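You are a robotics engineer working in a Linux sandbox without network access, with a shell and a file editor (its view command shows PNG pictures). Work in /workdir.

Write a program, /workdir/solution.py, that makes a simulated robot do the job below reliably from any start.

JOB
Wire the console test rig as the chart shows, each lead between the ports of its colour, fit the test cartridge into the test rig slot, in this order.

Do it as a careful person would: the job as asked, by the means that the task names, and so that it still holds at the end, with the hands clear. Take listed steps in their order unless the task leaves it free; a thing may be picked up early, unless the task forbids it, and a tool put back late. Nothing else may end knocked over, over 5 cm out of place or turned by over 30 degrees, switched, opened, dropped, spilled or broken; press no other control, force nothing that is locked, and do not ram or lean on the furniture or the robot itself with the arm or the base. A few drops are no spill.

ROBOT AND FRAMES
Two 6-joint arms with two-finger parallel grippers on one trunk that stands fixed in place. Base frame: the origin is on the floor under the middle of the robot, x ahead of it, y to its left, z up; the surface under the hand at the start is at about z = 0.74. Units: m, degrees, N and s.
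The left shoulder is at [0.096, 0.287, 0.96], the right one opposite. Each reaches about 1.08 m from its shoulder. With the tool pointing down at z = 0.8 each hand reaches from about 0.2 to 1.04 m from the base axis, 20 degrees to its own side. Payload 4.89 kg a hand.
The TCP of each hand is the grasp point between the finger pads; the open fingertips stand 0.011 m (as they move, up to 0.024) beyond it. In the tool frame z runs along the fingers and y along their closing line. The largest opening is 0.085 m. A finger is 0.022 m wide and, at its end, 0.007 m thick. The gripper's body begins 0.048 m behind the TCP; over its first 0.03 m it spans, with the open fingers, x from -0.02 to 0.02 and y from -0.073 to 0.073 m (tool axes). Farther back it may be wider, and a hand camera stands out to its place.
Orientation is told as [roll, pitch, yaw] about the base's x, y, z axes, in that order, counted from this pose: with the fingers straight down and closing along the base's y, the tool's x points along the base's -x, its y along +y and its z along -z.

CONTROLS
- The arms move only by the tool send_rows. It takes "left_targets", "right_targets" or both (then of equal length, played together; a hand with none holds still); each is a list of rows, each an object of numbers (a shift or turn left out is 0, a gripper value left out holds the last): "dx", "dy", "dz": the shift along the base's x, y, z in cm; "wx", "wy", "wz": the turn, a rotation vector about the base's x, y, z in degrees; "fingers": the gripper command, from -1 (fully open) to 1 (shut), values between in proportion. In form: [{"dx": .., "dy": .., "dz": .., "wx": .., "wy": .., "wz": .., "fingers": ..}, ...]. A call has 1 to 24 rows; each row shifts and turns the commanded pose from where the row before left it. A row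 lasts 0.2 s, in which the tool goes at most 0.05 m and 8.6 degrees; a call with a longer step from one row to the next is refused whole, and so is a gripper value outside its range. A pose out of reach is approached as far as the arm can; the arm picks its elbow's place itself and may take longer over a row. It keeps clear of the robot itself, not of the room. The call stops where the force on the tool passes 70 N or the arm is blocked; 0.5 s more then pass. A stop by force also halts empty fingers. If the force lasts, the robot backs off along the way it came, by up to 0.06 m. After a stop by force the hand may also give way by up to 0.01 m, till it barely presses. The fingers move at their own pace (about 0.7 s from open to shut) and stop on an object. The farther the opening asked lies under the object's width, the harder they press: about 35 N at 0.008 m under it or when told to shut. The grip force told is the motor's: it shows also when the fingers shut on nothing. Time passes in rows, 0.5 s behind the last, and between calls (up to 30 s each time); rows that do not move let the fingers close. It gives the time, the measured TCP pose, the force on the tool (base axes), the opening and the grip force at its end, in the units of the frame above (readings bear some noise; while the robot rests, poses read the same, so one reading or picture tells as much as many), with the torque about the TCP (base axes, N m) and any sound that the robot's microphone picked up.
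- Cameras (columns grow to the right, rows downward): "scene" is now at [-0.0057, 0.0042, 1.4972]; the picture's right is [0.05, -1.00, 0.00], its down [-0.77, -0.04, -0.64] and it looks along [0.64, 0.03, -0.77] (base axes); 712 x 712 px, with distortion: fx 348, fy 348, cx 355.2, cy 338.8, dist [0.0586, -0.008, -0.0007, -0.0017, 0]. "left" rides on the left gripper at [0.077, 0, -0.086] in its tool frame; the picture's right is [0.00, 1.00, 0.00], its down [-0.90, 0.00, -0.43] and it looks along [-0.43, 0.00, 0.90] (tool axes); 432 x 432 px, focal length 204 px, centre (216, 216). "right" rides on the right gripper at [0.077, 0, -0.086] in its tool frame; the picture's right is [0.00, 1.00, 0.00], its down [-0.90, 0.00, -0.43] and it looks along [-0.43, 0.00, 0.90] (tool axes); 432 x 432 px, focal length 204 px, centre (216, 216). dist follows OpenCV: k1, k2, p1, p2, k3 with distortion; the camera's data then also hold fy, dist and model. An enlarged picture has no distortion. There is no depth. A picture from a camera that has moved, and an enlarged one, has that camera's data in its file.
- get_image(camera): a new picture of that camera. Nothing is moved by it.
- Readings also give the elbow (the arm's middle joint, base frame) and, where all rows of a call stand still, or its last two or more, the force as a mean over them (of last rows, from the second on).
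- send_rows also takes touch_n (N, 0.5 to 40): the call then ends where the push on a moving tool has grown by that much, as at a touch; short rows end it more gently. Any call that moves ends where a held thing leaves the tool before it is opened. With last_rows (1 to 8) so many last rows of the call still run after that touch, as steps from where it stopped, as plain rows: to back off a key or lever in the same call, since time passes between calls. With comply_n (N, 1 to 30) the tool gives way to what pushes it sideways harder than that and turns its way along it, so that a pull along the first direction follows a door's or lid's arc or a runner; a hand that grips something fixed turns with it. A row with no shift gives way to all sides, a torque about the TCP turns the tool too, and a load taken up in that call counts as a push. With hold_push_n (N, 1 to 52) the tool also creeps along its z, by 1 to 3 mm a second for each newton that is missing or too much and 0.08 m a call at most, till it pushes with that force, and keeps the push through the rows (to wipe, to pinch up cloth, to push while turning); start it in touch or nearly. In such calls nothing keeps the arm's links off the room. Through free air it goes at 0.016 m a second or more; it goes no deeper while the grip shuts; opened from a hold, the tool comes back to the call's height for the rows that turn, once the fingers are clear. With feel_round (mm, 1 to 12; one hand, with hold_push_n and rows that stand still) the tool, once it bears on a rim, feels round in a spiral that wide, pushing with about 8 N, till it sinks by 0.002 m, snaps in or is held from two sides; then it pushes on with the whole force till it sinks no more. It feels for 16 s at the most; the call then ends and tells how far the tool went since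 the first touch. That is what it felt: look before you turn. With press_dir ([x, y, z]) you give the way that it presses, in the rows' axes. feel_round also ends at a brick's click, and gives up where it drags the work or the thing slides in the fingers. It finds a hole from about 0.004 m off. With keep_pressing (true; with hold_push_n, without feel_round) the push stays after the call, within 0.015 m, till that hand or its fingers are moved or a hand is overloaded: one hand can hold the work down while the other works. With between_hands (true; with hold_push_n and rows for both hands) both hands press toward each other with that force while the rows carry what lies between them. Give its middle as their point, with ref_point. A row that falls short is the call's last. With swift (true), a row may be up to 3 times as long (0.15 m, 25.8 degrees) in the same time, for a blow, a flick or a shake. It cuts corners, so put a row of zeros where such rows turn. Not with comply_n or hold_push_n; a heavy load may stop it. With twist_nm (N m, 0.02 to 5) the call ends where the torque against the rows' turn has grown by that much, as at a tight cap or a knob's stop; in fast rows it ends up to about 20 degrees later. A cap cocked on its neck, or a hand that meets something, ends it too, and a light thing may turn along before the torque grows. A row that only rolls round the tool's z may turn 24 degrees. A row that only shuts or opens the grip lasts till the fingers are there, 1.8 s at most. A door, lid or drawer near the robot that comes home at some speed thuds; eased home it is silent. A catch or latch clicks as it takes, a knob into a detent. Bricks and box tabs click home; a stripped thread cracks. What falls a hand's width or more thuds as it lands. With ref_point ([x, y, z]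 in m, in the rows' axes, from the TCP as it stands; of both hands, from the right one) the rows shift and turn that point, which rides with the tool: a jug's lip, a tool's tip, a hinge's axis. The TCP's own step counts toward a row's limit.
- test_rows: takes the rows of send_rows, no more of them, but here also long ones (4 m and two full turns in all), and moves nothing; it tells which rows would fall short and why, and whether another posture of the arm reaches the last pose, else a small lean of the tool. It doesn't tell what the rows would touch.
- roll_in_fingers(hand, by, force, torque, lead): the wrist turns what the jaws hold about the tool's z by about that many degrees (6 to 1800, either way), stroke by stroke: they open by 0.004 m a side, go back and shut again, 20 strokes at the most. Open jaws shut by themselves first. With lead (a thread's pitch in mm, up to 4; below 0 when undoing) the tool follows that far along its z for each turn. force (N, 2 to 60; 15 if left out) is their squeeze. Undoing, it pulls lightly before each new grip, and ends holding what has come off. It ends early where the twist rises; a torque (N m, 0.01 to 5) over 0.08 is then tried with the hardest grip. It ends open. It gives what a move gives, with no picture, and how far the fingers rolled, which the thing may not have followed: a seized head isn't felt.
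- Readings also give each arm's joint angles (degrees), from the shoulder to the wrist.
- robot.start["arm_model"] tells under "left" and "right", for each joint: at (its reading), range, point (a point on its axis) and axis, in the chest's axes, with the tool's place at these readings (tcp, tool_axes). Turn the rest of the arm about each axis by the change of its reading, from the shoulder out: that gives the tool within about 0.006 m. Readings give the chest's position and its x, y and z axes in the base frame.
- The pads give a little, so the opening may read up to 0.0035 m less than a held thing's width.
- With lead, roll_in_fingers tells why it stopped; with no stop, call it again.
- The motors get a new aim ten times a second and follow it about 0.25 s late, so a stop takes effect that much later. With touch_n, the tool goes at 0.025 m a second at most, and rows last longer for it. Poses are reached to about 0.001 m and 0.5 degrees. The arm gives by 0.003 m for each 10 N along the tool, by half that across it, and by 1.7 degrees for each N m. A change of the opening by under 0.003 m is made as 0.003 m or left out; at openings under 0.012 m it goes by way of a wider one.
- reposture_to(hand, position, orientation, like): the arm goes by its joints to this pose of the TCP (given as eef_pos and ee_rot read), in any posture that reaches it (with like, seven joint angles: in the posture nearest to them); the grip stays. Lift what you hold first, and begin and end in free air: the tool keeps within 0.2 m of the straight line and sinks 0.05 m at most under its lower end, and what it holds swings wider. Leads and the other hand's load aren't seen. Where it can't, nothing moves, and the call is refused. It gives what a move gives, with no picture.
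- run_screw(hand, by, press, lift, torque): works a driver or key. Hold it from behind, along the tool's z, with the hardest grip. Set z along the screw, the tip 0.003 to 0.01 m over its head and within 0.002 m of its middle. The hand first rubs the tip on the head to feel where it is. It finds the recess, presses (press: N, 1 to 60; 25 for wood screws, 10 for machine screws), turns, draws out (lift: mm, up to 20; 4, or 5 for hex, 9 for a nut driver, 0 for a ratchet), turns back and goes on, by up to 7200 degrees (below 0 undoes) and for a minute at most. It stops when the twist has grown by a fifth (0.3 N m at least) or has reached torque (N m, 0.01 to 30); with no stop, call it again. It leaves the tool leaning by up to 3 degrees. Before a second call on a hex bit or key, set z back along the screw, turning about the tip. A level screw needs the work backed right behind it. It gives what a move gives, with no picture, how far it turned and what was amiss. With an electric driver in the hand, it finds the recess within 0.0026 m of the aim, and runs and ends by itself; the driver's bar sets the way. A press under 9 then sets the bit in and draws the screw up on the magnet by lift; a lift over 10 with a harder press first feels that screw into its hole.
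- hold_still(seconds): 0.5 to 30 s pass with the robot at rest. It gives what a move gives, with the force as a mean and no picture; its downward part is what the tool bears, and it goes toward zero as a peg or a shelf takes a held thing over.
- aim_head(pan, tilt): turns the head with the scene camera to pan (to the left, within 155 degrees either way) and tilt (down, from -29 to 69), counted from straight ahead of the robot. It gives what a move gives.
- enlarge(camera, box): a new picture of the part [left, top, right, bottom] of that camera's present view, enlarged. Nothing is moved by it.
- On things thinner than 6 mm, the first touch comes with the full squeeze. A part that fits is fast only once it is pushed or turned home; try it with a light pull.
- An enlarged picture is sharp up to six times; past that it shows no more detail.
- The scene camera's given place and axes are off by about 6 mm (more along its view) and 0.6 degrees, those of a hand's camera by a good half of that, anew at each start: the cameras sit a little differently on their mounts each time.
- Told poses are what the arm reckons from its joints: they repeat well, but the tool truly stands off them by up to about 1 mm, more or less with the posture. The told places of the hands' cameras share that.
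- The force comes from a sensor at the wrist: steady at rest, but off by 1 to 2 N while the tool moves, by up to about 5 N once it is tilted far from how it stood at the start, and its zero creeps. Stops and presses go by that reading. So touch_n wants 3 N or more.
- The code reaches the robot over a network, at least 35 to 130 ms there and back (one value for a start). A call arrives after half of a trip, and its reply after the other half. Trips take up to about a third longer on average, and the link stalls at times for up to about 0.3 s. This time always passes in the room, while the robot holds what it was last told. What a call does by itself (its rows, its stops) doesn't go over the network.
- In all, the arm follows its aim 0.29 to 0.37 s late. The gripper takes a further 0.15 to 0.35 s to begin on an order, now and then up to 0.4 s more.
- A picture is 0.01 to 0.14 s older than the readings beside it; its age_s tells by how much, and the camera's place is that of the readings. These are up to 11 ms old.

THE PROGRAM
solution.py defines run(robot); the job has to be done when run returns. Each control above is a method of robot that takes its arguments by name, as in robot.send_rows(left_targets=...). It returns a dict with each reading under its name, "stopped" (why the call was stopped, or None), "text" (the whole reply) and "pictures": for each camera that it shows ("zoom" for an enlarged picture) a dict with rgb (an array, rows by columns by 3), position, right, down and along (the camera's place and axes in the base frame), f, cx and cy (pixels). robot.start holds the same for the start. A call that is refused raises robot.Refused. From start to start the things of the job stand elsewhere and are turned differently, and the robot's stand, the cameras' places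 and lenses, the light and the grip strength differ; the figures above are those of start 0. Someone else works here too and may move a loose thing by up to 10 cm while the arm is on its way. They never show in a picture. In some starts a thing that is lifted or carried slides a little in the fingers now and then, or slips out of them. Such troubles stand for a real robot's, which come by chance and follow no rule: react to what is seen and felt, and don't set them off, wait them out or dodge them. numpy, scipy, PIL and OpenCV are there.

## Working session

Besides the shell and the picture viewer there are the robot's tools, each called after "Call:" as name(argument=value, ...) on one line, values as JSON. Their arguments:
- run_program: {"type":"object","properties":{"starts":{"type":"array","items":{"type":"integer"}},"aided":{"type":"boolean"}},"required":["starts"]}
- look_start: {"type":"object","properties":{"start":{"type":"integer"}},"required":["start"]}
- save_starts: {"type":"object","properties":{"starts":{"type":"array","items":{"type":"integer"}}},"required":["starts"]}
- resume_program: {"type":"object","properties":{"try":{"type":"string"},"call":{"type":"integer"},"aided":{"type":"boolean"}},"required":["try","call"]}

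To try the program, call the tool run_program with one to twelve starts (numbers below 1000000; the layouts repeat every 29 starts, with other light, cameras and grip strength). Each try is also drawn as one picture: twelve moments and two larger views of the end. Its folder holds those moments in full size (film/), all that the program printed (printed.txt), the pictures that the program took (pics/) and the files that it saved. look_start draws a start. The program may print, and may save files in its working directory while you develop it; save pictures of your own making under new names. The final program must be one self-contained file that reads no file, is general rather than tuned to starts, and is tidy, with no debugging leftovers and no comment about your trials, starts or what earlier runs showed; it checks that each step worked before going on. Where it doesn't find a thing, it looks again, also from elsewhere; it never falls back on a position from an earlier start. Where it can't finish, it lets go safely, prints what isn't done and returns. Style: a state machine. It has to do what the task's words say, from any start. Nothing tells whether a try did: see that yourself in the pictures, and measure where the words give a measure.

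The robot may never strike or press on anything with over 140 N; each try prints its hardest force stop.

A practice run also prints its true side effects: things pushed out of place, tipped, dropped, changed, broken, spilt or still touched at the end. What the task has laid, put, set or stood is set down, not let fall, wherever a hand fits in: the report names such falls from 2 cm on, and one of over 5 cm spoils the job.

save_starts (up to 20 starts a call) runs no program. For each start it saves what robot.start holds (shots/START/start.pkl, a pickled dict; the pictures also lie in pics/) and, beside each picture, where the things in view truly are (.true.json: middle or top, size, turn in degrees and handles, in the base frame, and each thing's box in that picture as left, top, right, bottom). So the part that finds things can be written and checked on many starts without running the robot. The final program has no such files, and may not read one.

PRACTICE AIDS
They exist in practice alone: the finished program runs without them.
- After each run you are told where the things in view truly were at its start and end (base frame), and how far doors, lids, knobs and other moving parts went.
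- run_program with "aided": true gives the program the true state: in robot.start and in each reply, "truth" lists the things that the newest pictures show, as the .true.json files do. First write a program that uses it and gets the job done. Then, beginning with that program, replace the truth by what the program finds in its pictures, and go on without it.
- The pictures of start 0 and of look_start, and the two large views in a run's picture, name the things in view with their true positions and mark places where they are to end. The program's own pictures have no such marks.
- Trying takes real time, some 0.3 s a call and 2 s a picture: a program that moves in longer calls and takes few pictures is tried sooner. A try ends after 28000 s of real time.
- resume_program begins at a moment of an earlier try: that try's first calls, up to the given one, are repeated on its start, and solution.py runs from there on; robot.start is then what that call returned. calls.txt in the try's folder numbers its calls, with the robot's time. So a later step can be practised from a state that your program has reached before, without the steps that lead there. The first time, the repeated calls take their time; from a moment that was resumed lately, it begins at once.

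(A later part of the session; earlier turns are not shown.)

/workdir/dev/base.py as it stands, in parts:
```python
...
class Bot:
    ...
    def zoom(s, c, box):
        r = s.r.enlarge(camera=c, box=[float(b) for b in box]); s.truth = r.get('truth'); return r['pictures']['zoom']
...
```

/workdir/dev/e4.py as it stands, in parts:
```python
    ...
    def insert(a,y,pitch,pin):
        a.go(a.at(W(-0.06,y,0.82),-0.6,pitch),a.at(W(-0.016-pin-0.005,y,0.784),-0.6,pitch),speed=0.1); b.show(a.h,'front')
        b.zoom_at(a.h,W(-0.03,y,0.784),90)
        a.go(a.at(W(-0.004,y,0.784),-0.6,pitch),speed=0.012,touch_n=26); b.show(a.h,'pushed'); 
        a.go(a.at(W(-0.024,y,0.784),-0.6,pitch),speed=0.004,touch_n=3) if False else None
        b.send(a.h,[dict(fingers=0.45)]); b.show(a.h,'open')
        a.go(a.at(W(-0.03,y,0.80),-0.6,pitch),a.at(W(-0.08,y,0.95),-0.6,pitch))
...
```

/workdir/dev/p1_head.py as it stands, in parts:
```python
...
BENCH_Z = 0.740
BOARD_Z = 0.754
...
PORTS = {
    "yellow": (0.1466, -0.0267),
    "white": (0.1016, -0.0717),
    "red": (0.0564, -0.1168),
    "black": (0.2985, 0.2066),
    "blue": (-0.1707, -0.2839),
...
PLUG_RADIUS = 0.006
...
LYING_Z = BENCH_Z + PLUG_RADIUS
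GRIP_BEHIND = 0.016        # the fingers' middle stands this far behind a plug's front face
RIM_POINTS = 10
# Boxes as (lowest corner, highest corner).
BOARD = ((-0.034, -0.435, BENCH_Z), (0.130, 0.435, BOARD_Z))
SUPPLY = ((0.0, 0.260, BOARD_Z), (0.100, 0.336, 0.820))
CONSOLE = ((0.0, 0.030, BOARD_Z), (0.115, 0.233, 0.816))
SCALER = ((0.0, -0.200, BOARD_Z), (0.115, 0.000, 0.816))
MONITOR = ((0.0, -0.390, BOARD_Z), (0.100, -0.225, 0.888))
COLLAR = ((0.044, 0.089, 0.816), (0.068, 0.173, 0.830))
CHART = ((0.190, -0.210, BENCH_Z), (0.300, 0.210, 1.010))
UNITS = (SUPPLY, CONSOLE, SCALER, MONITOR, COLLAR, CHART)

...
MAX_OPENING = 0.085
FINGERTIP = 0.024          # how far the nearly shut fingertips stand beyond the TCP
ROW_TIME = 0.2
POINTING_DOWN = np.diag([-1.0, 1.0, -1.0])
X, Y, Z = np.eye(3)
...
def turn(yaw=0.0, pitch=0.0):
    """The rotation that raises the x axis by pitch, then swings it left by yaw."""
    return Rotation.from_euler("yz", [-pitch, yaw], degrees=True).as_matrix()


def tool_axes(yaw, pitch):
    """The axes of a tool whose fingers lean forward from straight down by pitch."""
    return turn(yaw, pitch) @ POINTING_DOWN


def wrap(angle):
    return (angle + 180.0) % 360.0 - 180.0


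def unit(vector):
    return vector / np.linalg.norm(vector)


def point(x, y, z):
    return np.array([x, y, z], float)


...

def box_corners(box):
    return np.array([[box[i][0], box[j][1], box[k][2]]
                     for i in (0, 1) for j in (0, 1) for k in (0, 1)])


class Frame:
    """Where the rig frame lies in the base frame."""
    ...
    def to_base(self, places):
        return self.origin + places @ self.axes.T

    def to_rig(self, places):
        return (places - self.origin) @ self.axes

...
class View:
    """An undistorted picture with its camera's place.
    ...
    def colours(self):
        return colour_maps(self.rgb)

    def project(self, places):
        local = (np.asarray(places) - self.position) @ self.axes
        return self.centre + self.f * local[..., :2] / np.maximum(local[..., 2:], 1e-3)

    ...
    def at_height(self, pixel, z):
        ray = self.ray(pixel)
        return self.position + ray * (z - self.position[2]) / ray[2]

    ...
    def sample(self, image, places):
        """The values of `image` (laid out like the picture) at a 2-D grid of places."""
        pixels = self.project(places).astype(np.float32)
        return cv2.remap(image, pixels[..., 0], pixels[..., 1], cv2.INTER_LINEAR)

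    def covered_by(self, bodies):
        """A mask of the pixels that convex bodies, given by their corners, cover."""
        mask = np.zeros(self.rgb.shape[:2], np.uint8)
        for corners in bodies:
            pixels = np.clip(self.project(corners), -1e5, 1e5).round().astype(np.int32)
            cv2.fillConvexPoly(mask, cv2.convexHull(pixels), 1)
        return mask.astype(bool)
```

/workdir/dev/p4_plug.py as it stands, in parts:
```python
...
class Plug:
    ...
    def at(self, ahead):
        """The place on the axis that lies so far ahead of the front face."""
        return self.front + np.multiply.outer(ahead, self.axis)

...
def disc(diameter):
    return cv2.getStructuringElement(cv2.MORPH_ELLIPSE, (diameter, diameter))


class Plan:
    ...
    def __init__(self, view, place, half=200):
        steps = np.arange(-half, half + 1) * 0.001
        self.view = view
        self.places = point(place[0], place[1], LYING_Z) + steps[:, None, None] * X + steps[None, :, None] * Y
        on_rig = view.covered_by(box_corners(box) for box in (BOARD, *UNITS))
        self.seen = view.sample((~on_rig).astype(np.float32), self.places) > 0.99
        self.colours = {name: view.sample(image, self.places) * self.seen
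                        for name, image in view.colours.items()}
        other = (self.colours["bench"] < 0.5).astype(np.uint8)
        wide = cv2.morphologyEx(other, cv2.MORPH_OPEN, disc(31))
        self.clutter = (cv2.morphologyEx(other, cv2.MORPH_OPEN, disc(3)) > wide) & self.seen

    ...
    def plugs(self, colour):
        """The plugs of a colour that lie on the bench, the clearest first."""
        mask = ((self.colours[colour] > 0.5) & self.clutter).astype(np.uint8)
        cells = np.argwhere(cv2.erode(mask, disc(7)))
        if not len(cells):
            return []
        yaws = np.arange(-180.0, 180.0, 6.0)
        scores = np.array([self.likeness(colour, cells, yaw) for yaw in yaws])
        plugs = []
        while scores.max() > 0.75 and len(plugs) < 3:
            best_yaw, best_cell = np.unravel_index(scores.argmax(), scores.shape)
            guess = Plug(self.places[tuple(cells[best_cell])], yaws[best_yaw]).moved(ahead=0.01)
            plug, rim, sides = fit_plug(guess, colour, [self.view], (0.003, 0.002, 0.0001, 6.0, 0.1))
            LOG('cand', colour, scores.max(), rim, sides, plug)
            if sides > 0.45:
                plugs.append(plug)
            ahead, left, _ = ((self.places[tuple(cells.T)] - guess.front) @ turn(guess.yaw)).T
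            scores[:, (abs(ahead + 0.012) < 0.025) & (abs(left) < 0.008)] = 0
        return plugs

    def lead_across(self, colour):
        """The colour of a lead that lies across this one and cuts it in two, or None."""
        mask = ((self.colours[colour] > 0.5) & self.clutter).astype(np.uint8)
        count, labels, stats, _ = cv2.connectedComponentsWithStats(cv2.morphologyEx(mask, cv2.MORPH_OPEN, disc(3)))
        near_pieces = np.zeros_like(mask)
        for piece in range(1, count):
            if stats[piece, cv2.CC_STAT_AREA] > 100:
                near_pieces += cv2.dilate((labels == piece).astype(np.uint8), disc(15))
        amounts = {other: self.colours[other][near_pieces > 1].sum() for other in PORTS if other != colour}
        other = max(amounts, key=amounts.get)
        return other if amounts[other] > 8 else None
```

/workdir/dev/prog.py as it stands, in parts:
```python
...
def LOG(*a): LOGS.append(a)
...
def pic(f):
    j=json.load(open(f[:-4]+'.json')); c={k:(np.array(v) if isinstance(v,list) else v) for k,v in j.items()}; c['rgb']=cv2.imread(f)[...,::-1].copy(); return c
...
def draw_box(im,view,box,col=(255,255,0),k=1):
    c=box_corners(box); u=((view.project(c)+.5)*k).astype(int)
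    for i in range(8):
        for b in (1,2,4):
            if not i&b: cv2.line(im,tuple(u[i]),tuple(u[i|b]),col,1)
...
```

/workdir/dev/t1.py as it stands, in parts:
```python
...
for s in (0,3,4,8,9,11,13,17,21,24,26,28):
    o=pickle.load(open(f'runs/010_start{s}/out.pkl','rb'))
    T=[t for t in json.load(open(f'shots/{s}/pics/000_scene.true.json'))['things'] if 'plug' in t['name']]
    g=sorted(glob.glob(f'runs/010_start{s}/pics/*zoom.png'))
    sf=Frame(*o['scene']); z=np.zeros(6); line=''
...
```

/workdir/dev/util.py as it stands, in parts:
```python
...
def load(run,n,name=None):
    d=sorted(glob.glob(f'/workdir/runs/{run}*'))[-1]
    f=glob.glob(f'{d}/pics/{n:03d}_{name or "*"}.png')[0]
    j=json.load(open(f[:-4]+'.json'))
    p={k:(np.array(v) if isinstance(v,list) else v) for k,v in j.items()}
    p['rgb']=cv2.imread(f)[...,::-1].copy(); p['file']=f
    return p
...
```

View /workdir/tmp/a.png

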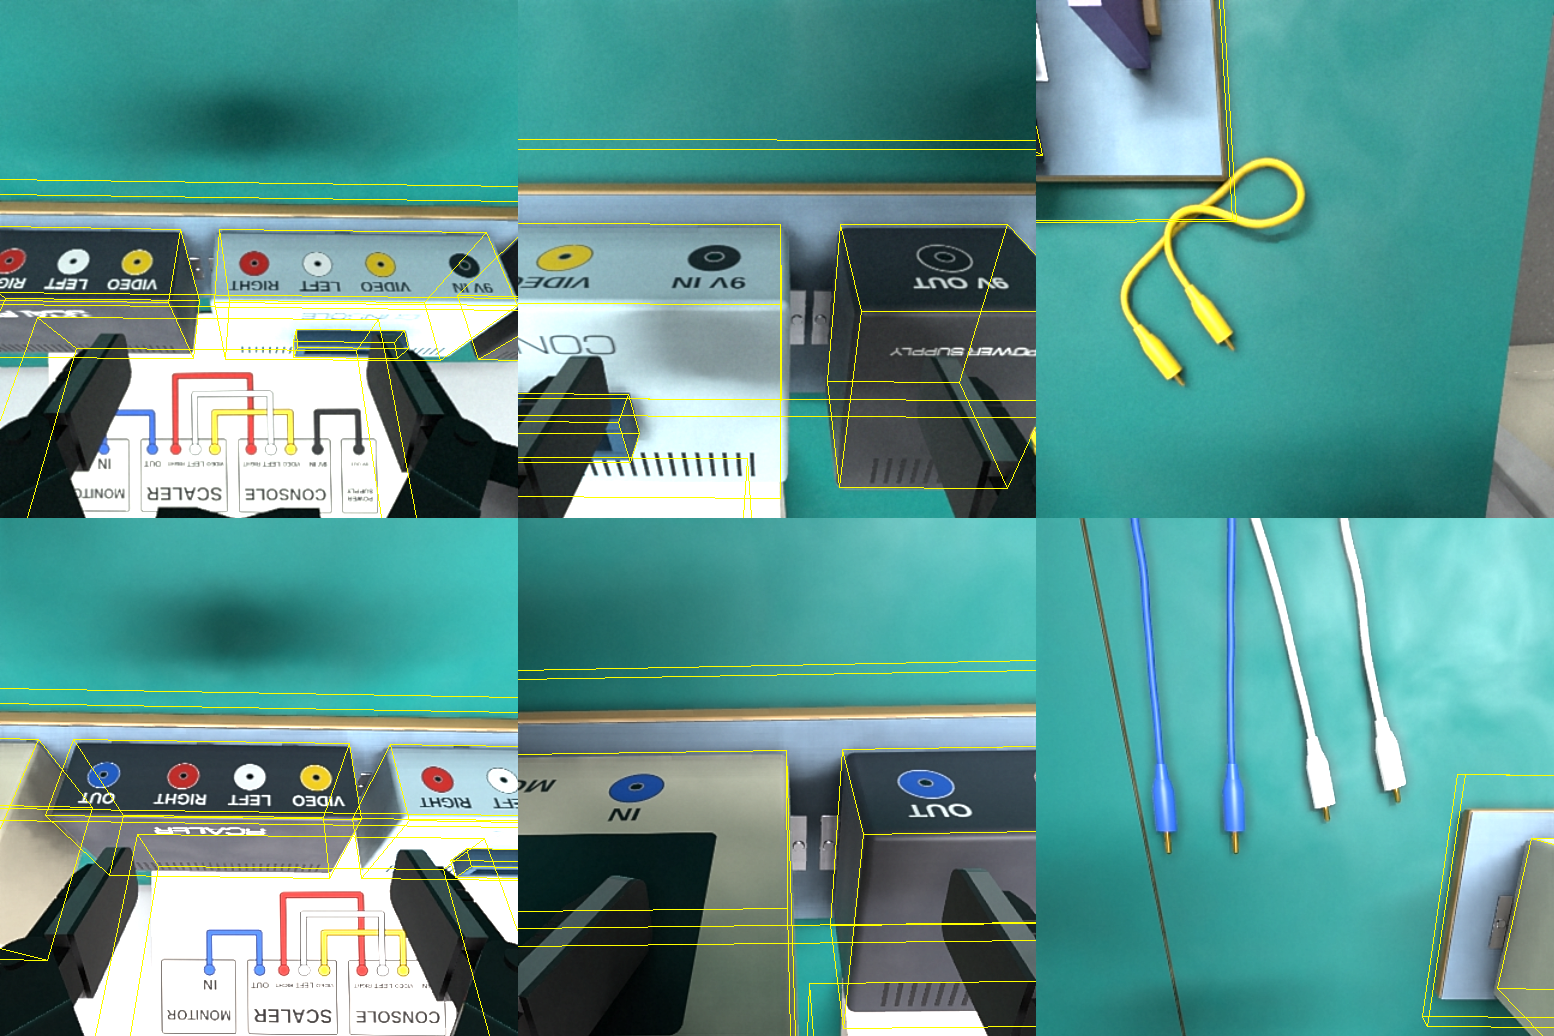

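```bash
cd /workdir && cat > dev/t3.py <<'E'
import sys; sys.path.insert(0,'dev')
from prog import *
for s in (0,8,9,11,21,24):
    o=pickle.load(open(f'runs/010_start{s}/out.pkl','rb')); g=sorted(glob.glob(f'runs/010_start{s}/pics/*zoom.png'))
    def edge(i,h,a,b):
        v=View(pic(g[i]),Frame(*o[h][:2]),o[h][2]); P=np.linspace(a,b,200)[None]; m=v.sample(v.colours['bench'],P)[0]
        return P[0][np.argmax(m<0.5)].round(4) if m[0]>0.5 else None
    print(s,edge(5,'left',(-0.06,0.25,BENCH_Z),(0.02,0.25,BENCH_Z)),edge(9,'left',(0.09,0.46,BOARD_Z),(0.09,0.40,BOARD_Z)),edge(9,'left',(0.16,0.40,BOARD_Z),(0.08,0.40,BOARD_Z)),
      edge(15,'right',(0.0,-0.46,BENCH_Z),(0.0,-0.40,BENCH_Z)) if s==11 else '')
v=View(pic(g[5]),Frame())
s=11;o=pickle.load(open(f'runs/010_start{s}/out.pkl','rb')); g=sorted(glob.glob(f'runs/010_start{s}/pics/*zoom.png'))
v=View(pic(g[15]),Frame(*o['right'][:2]),o['right'][2]); print(v.at_height(np.array([(1470-1036)/1.2,(811-518)/1.2]),BOARD_Z),v.at_height(np.array([(1441-1036)/1.2,(997-518)/1.2]),BOARD_Z))
E
python3 dev/t3.py
```

```text
0 [-0.0142  0.25    0.74  ] [0.09   0.4335 0.754 ] [0.111 0.4   0.754] 
8 [-0.0146  0.25    0.74  ] [0.09   0.4332 0.754 ] [0.1138 0.4    0.754 ] 
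9 [-0.0146  0.25    0.74  ] [0.09   0.4347 0.754 ] [0.1126 0.4    0.754 ] 
11 [-0.0142  0.25    0.74  ] [0.09   0.4341 0.754 ] None [ 0.     -0.4283  0.74  ]
21 [-0.0142  0.25    0.74  ] [0.09   0.4344 0.754 ] [0.113 0.4   0.754] 
24 [-0.0142  0.25    0.74  ] [0.09   0.4452 0.754 ] [0.1126 0.4    0.754 ] 
[-0.0146 -0.4289  0.754 ] [ 0.1069 -0.4279  0.754 ]
```

```bash
cd /workdir && python3 - <<'E'
s=open('dev/p1_head.py').read()
s=s.replace("BOARD = ((-0.034, -0.435, BENCH_Z), (0.130, 0.435, BOARD_Z))","BOARD = ((-0.015, -0.431, BENCH_Z), (0.113, 0.435, BOARD_Z))")
s=s.replace("UNITS = (SUPPLY, CONSOLE, SCALER, MONITOR, COLLAR, CHART)","HOLDER = ((-0.003, 0.380, BOARD_Z), (0.075, 0.404, 0.817))      # with the cartridge in it\nRIG = (BOARD, SUPPLY, CONSOLE, SCALER, MONITOR, COLLAR, HOLDER, CHART)")
s=s.replace("GRIP_BEHIND = 0.016 ","GRIP_BEHIND = 0.015 ")
s=s.replace('''ROW_TIME = 0.2
''','''FINGER_WIDTH = 0.022
FINGER_THICKNESS = 0.007
# The nearly shut gripper, its camera and the wrist, as boxes in the tool frame.
TOOL = (((-0.011, -0.022, -0.016), (0.011, 0.022, FINGERTIP)),
        ((-0.020, -0.045, -0.045), (0.020, 0.045, -0.016)),
        ((-0.020, -0.068, -0.095), (0.020, 0.068, -0.045)),
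        ((-0.055, -0.045, -0.160), (0.040, 0.045, -0.080)),
        ((0.060, -0.022, -0.120), (0.101, 0.022, -0.082)),
        ((-0.060, -0.060, -0.300), (0.060, 0.060, -0.160)))
ROW_TIME = 0.2
''')
s=s.replace('''def box_corners(box):
    return np.array([[box[i][0], box[j][1], box[k][2]]
                     for i in (0, 1) for j in (0, 1) for k in (0, 1)])
''','''def box_points(box, count=2):
    """A lattice of places that fills a box; its corners if the count is two."""
    return np.stack(np.meshgrid(*np.linspace(*box, count).T), axis=-1).reshape(-1, 3)
''')
s=s.replace('''    def covered_by(self, bodies):
        """A mask of the pixels that convex bodies, given by their corners, cover."""
        mask = np.zeros(self.rgb.shape[:2], np.uint8)
        for corners in bodies:
            pixels = np.clip(self.project(corners), -1e5, 1e5).round().astype(np.int32)
''','''    def covered_by(self, boxes):
        """A mask of the pixels that the boxes cover."""
        mask = np.zeros(self.rgb.shape[:2], np.uint8)
        for box in boxes:
            pixels = np.clip(self.project(box_points(box)), -1e5, 1e5).round().astype(np.int32)
''')
open('dev/p1_head.py','w').write(s)
s=open('dev/p4_plug.py').read()
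s=s.replace('''        on_rig = view.covered_by(box_corners(box) for box in (BOARD, *UNITS))
        self.seen = view.sample((~on_rig).astype(np.float32), self.places) > 0.99
''','''        self.seen = view.sample((~view.covered_by(RIG)).astype(np.float32), self.places) > 0.99
''')
i=s.index('    def lead_across')
s=s[:i]+'''    def pieces(self, colour):
        """The cells of a colour's lead, without the fringes of other things."""
        mask = ((self.colours[colour] > 0.5) & self.clutter).astype(np.uint8)
        return cv2.morphologyEx(mask, cv2.MORPH_OPEN, disc(3))

    def lead_across(self, colour):
        """The colour of a lead that lies across this one and cuts it in two, or None."""
        count, labels, stats, _ = cv2.connectedComponentsWithStats(self.pieces(colour))
        near_pieces = np.zeros(labels.shape, np.uint8)
        for piece in range(1, count):
            if stats[piece, cv2.CC_STAT_AREA] > 100:
                near_pieces += cv2.dilate((labels == piece).astype(np.uint8), disc(15))
        amounts = {other: self.pieces(other)[near_pieces > 1].sum() for other in PORTS if other != colour}
        other = max(amounts, key=amounts.get)
        return other if amounts[other] > 8 else None

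    def room_beside(self, plug):
        """How far from a plug's axis the bench is clear where the fingers are to stand."""
        ahead, left, _ = ((self.places[self.clutter] - plug.at(-GRIP_BEHIND)) @ turn(plug.yaw)).T
        beside = (abs(ahead) < FINGER_WIDTH / 2 + 0.001) & (abs(left) > PLUG_RADIUS + 0.003)
        return np.sort(np.r_[abs(left[beside]), [0.03] * 5])[4]

'''
s=s.replace('''        mask = ((self.colours[colour] > 0.5) & self.clutter).astype(np.uint8)
        cells = np.argwhere(cv2.erode(mask, disc(7)))''','''        cells = np.argwhere(cv2.erode(self.pieces(colour), disc(7)))''')
open('dev/p4_plug.py','w').write(s)
s=open('dev/prog.py').read()
s=s.replace("c=box_corners(box);","c=box_points(box);")
open('dev/prog.py','w').write(s)
E
cat > dev/p5_hand.py <<'E'

# ------------------------------------------------------------------ the hands

@dataclass
class Pose:
    """A pose of the TCP."""
    position: np.ndarray
    yaw: float = 0.0
    pitch: float = 0.0

    @property
    def axes(self):
        return tool_axes(self.yaw, self.pitch)

    def shifted(self, shift):
        return Pose(self.position + shift, self.yaw, self.pitch)

    def at_least(self, z):
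        return self.shifted(max(z - self.position[2], 0.0) * Z)

    def carries(self, places):
        """Where places given in the tool frame lie."""
        return self.position + places @ self.axes.T

    def clearance(self):
        """How far the tool stands from the rig."""
        places = self.carries(np.vstack([box_points(box, 7) for box in TOOL]))
        return min(np.linalg.norm(places - np.clip(places, *box), axis=1).min() for box in RIG)


def pose_with(tool_place, place, yaw, pitch):
    """The pose that brings a place in the tool frame to `place`."""
    return Pose(place - tool_axes(yaw, pitch) @ tool_place, yaw, pitch)


class Hand:
    """One arm with its gripper and camera, and the rig frame as this arm measures it."""

    def __init__(self, robot, name):
        self.robot, self.name = robot, name
        self.side = 1 if name == "left" else -1
        self.reply = robot.start
        self.frame, self.mount = Frame(), np.zeros(6)
        self.aim = position, axes = self.measured()
        camera = View(robot.start["pictures"][name], self.frame)
        self.size, self.focal, self.centre = len(camera.rgb), camera.f, camera.centre + 0.5
        self.eye, self.eye_axes = (camera.position - position) @ axes, axes.T @ camera.axes

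    # ---- readings

    def read(self, key):
        return np.array(self.reply[f"{self.name}_{key}"])

    def measured(self):
        """The TCP's measured position and axes."""
        axes = Rotation.from_euler("xyz", self.read("ee_rot"), degrees=True).as_matrix()
        return self.frame.to_rig(self.read("eef_pos")), self.frame.axes.T @ axes @ POINTING_DOWN

    def as_pose(self, position, axes):
        """A pose whose yaw is counted as far round as the wrist is turned."""
        yaw = np.degrees(np.arctan2(-axes[0, 1], axes[1, 1]))
        pitch = np.degrees(np.arctan2((turn(yaw).T @ axes)[0, 2], -axes[2, 2]))
        joints = self.read("joint angles")
        wrist = self.side * (joints[6] - joints[0]) - self.frame.yaw
        return Pose(position, wrist + wrap(yaw - wrist), pitch)

    @property
    def pose(self):
        """The commanded pose, which rows count from."""
        return self.as_pose(*self.aim)

    @property
    def actual(self):
        return self.as_pose(*self.measured())

    @property
    def width(self):
        return float(self.read("gripper_width"))

    def heard(self, sound):
        return sound in self.reply["text"].partition("heard:")[2]

    def set_frame(self, frame):
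        position, axes = self.aim
        self.aim = frame.to_rig(self.frame.to_base(position)), frame.axes.T @ self.frame.axes @ axes
        self.frame = frame

    # ---- reach

    def bearing(self, pose):
        """The heading of the arm's plane (base frame), and how far out and up the wrist is in it."""
        wrist = self.frame.to_base(pose.carries(-0.242 * Z)) - point(0.06, 0.42 * self.side, 0.96)
        out = np.sqrt(max(wrist[0] ** 2 + wrist[1] ** 2 - 0.133 ** 2, 1e-6))
        heading = np.arctan2(wrist[1], wrist[0]) + self.side * np.arctan2(0.133, out)
        return np.degrees(heading), out, wrist[2]

    def reaches(self, pose):
        heading, out, up = self.bearing(pose)
        plane = turn(heading)
        link = unit(np.cross(self.frame.axes @ pose.axes[:, 2], plane[:, 1])) @ plane
        return np.hypot(out - 0.1 * link[0], up - 0.1 * link[2]) < 0.802

    def within_wrist_range(self, pose):
        """The pose, with its yaw turned by whole turns into the wrist's range."""
        middle = self.bearing(pose)[0] - self.frame.yaw
        return Pose(pose.position, middle + wrap(pose.yaw - middle), pose.pitch)

    def leaning(self, tool_place, place, yaw, least_pitch):
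        """The most upright pose in reach that brings a place in the tool frame to `place`."""
        poses = [pose_with(tool_place, place, yaw, pitch) for pitch in np.arange(least_pitch, 56.0, 5.0)]
        return next(filter(self.reaches, poses), poses[-1])

    # ---- moving

    def send(self, rows, **options):
        for first in range(0, len(rows), 24):
            self.reply = self.robot.send_rows(**{f"{self.name}_targets": rows[first:first + 24]}, **options)
            if self.reply["stopped"]:
                return False
        return True

    def path(self, poses, speed, smoothing):
        """Poses, one to a row, along straight lines through the given ones."""
        corners = [np.r_[pose.position, pose.yaw, pose.pitch] for pose in (self.pose, *poses)]
        steps = [corners[0]] * (smoothing - 1)
        for start, end in zip(corners, corners[1:]):
            count = max(np.linalg.norm((end - start)[:3]) / (speed * ROW_TIME),
                        np.linalg.norm((end - start)[3:]) / 8.0, 1.0)
            steps += list(np.linspace(start, end, int(np.ceil(count)) + 1)[1:])
        steps += [corners[-1]] * (smoothing - 1)
        means = np.lib.stride_tricks.sliding_window_view(steps, smoothing, axis=0).mean(axis=-1)
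        return [Pose(mean[:3], *mean[3:]) for mean in means]

    def move(self, *poses, speed=0.22, smoothing=1, opening=None, **options):
        """Go through the poses. False if the call was stopped or fell short.

        A smoothing of several rows starts and ends gently and rounds the corners.
        """
        position, axes = start = self.aim
        rows = []
        for pose in self.path(poses, speed, smoothing):
            shift = self.frame.axes @ (pose.position - position) * 100
            spin = self.frame.axes @ Rotation.from_matrix(pose.axes @ axes.T).as_rotvec(degrees=True)
            rows.append(dict(zip(("dx", "dy", "dz", "wx", "wy", "wz"), map(float, np.r_[shift, spin]))))
            position, axes = pose.position, pose.axes
        if opening is not None:
            rows[0]["fingers"] = self.fingers(opening)
        finished = self.send(rows, **options)
        reached, reached_axes = self.measured()
        astray = np.degrees(Rotation.from_matrix(reached_axes @ axes.T).magnitude()) > 3
        LOG('move', self.name, finished, self.reply['stopped'], reached - position, np.degrees(Rotation.from_matrix(reached_axes @ axes.T).magnitude()), poses[-1], options)
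        if finished and not astray and np.linalg.norm(reached - position) < 0.008:
            self.aim = position, axes
            return True
        if "touch_n" in options and not astray:
            line = unit(position - start[0])
            self.aim = start[0] + line * ((reached - start[0]) @ line), axes
        else:
            self.aim = reached, reached_axes
        return False

    def shift(self, shift, **options):
        return self.move(self.pose.shifted(shift), **options)

    def settle(self):
        """Let the arm come to rest, and count further rows from where it then is."""
        self.send([{"dx": 0.0}])
        LOG('settle', self.measured()[0] - self.aim[0], Rotation.from_matrix(self.measured()[1] @ self.aim[1].T).as_rotvec(degrees=True))
        self.aim = self.measured()

    def travel(self, pose, *then, **options):
        """Go to a pose by way of the free air over the rig."""
        here = self.pose
        rise = [here.at_least(TRAVEL_Z)] if here.position[2] < TRAVEL_Z - 0.01 else []
        over = [pose.at_least(TRAVEL_Z)] if pose.position[2] < TRAVEL_Z - 0.01 else []
        return self.move(*filter(self.reaches, rise + over), pose, *then, **options)

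    def park(self):
        self.travel(Pose(self.frame.to_rig(point(0.42, 0.55 * self.side, 1.12)), -self.frame.yaw))

    @staticmethod
    def fingers(opening):
        return float(np.clip(1 - 2 * opening / MAX_OPENING, -1, 1))

    def grip(self, opening):
        self.send([{"fingers": self.fingers(opening)}])

    # ---- seeing

    def look(self, place, size):
        """An enlarged view, `size` pixels of the camera's picture wide, round a place."""
        position, axes = self.aim
        local = ((place - position) @ axes - self.eye) @ self.eye_axes - self.mount[:3]
        middle = np.clip(self.centre + self.focal * local[:2] / local[2], size / 2, self.size - size / 2)
        box = [float(v) for v in np.r_[middle - size / 2, middle + size / 2]]
        picture = self.robot.enlarge(camera=self.name, box=box)["pictures"]["zoom"]
        return View(picture, self.frame, self.mount)

    def viewpoint(self, place, distance, yaw=0.0, least_pitch=0.0):
        """A pose from which the camera sees a place clear of the fingers."""
        return self.leaning(self.eye + distance * Z, place, yaw, least_pitch)

E
sed -i 's/^ROW_TIME = 0.2$/ROW_TIME = 0.2\nTRAVEL_Z = 0.94            # at this height the gripper passes over the rig/' dev/p1_head.py
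grep -n "snap\|heard\|STOP" runs/008_start0/printed.txt | head -8; grep -h "" runs/009_start0/printed.txt | head -30 | cut -c1-220
```

```text
5:STOP stopped in row 11 (right hand): the force on the tool changed by as much as was asked; the commanded pose now lies on the row's line, as far along as the tool got
6:    heard: snap
13:STOP stopped in row 11 (right hand): the force on the tool changed by as much as was asked; the commanded pose now lies on the row's line, as far along as the tool got
14:    heard: snap
22:STOP stopped in row 9 (left hand): the force on the tool changed by as much as was asked; the commanded pose now lies on the row's line, as far along as the tool got
28:STOP stopped in row 11 (left hand): the force on the tool changed by as much as was asked; the commanded pose now lies on the row's line, as far along as the tool got
29:    heard: snap
37:STOP stopped in row 8 (left hand): the force on the tool changed by as much as was asked; the commanded pose now lies on the row's line, as far along as the tool got
left hand would fall short: row 1 (row 1: joint 3 at its end (1 is at the shoulder); short by 0.109 m and 0.0 degrees; no clear posture reaches the last pose from here)
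grip 10.2 [0.8178, 0.4175, 0.8243] [0.2, 0.1, -0.6] F [-0.6, 0.2, 0.1] T [-0.05, -0.07, 0.01] w 0.012 34.1 
lift 12.3 [0.8179, 0.4176, 0.8557] [0.2, 0.1, -0.6] F [0.0, 0.3, -0.9] T [-0.05, 0.0, -0.01] w 0.012 34.6 
over 17.7 [0.8387, 0.1552, 0.9201] [-0.1, 0.2, -90.7] F [-0.1, 0.7, -0.2] T [-0.12, -0.02, 0.0] w 0.012 34.4 
STOP stopped in row 9 (left hand): the force on the tool changed by as much as was asked; the commanded pose now lies on the row's line, as far along as the tool got
touch 23.4 [0.84, 0.1553, 0.8972] [0.1, 0.2, -90.6] F [1.8, 0.2, 0.2] T [-0.04, -0.17, 0.01] w 0.012 35.0 
push 24.8 [0.8394, 0.1551, 0.8959] [0.3, 0.2, -90.6] F [2.2, 0.8, 3.7] T [-0.02, -0.16, 0.0] w 0.012 35.0 
push 26.0 [0.8394, 0.155, 0.8923] [0.3, 0.2, -90.6] F [2.5, 0.9, 4.8] T [-0.04, -0.11, 0.01] w 0.012 35.1 
push 27.2 [0.8395, 0.155, 0.8917] [0.3, 0.2, -90.6] F [1.8, 1.4, 9.3] T [-0.06, -0.05, 0.01] w 0.012 34.5 
push 28.5 [0.8396, 0.1551, 0.8902] [0.4, 0.2, -90.6] F [0.6, 1.6, 14.6] T [-0.05, -0.05, 0.0] w 0.012 34.5 
    heard: snap
push 29.7 [0.8394, 0.1551, 0.8861] [0.4, 0.2, -90.6] F [1.2, 1.2, 15.0] T [0.0, -0.06, 0.0] w 0.012 34.6 
push 30.9 [0.8394, 0.1551, 0.8861] [0.3, 0.2, -90.6] F [-0.7, 1.7, 22.5] T [0.02, 0.1, 0.01] w 0.012 35.3 
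push 32.1 [0.8395, 0.1551, 0.8861] [0.4, 0.2, -90.6] F [-1.7, 2.1, 28.1] T [0.03, 0.14, 0.0] w 0.012 35.2 
[{'name': 'test cartridge', 'centre': [0.84, 0.155, 0.847], 'size': [0.07, 0.012, 0.062], 'yaw': -91.0, 'tilt': 0, 'foot_top_z': [0.816, 0.878]}]
pull 33.3 [0.8395, 0.1551, 0.8861] [0.4, 0.2, -90.6] F [-1.6, 2.0, 26.3] T [0.02, 0.1, 0.0] w 0.012 34.7 
pull 34.3 [0.8395, 0.1551, 0.8861] [0.4, 0.2, -90.6] F [-0.9, 1.8, 22.9] T [0.0, 0.06, 0.01] w 0.012 34.6 
pull 35.3 [0.8395, 0.1551, 0.8861] [0.3, 0.2, -90.6] F [0.0, 1.8, 19.3] T [-0.01, 0.01, -0.01] w 0.012 34.9 
pull 36.4 [0.8395, 0.1551, 0.8861] [0.3, 0.2, -90.6] F [0.8, 1.6, 15.5] T [-0.04, 0.01, 0.0] w 0.012 35.2 
pull 37.4 [0.8395, 0.1551, 0.8861] [0.3, 0.2, -90.6] F [1.4, 1.4, 12.2] T [-0.03, -0.05, 0.01] w 0.012 34.6 
pull 38.4 [0.8395, 0.1551, 0.8861] [0.3, 0.2, -90.6] F [2.1, 1.1, 8.5] T [-0.04, -0.11, -0.01] w 0.012 34.5 
pull 39.4 [0.8395, 0.1551, 0.8861] [0.3, 0.2, -90.6] F [2.7, 0.9, 4.7] T [-0.06, -0.14, 0.01] w 0.012 34.8 
STOP stopped in row 6 (left hand): the force on the tool changed by as much as was asked; the commanded pose now lies on the row's line, as far along as the tool got
push 41.5 [0.8397, 0.1551, 0.8861] [0.4, 0.2, -90.6] F [0.2, 0.8, 2.3] T [-0.05, -0.02, 0.01] w 0.012 34.7 
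grip 55.5 [0.8191, 0.5428, 0.7686] [0.1, -10.1, -34.9] F [0.0, -0.3, -0.1] T [0.08, 0.02, 0.01] w 0.0125 34.6 
[([0.646, 0.437, 0.978], 22), ([0.687, 0.426, 1.164], 130)]
st axes: [[1.0, 0.0, 0.0], [0.0, 1.0, 0.0], [0.0, 0.0, 1.0]]
head pan, tilt: [3.0, 50.3]
heard: thud
```

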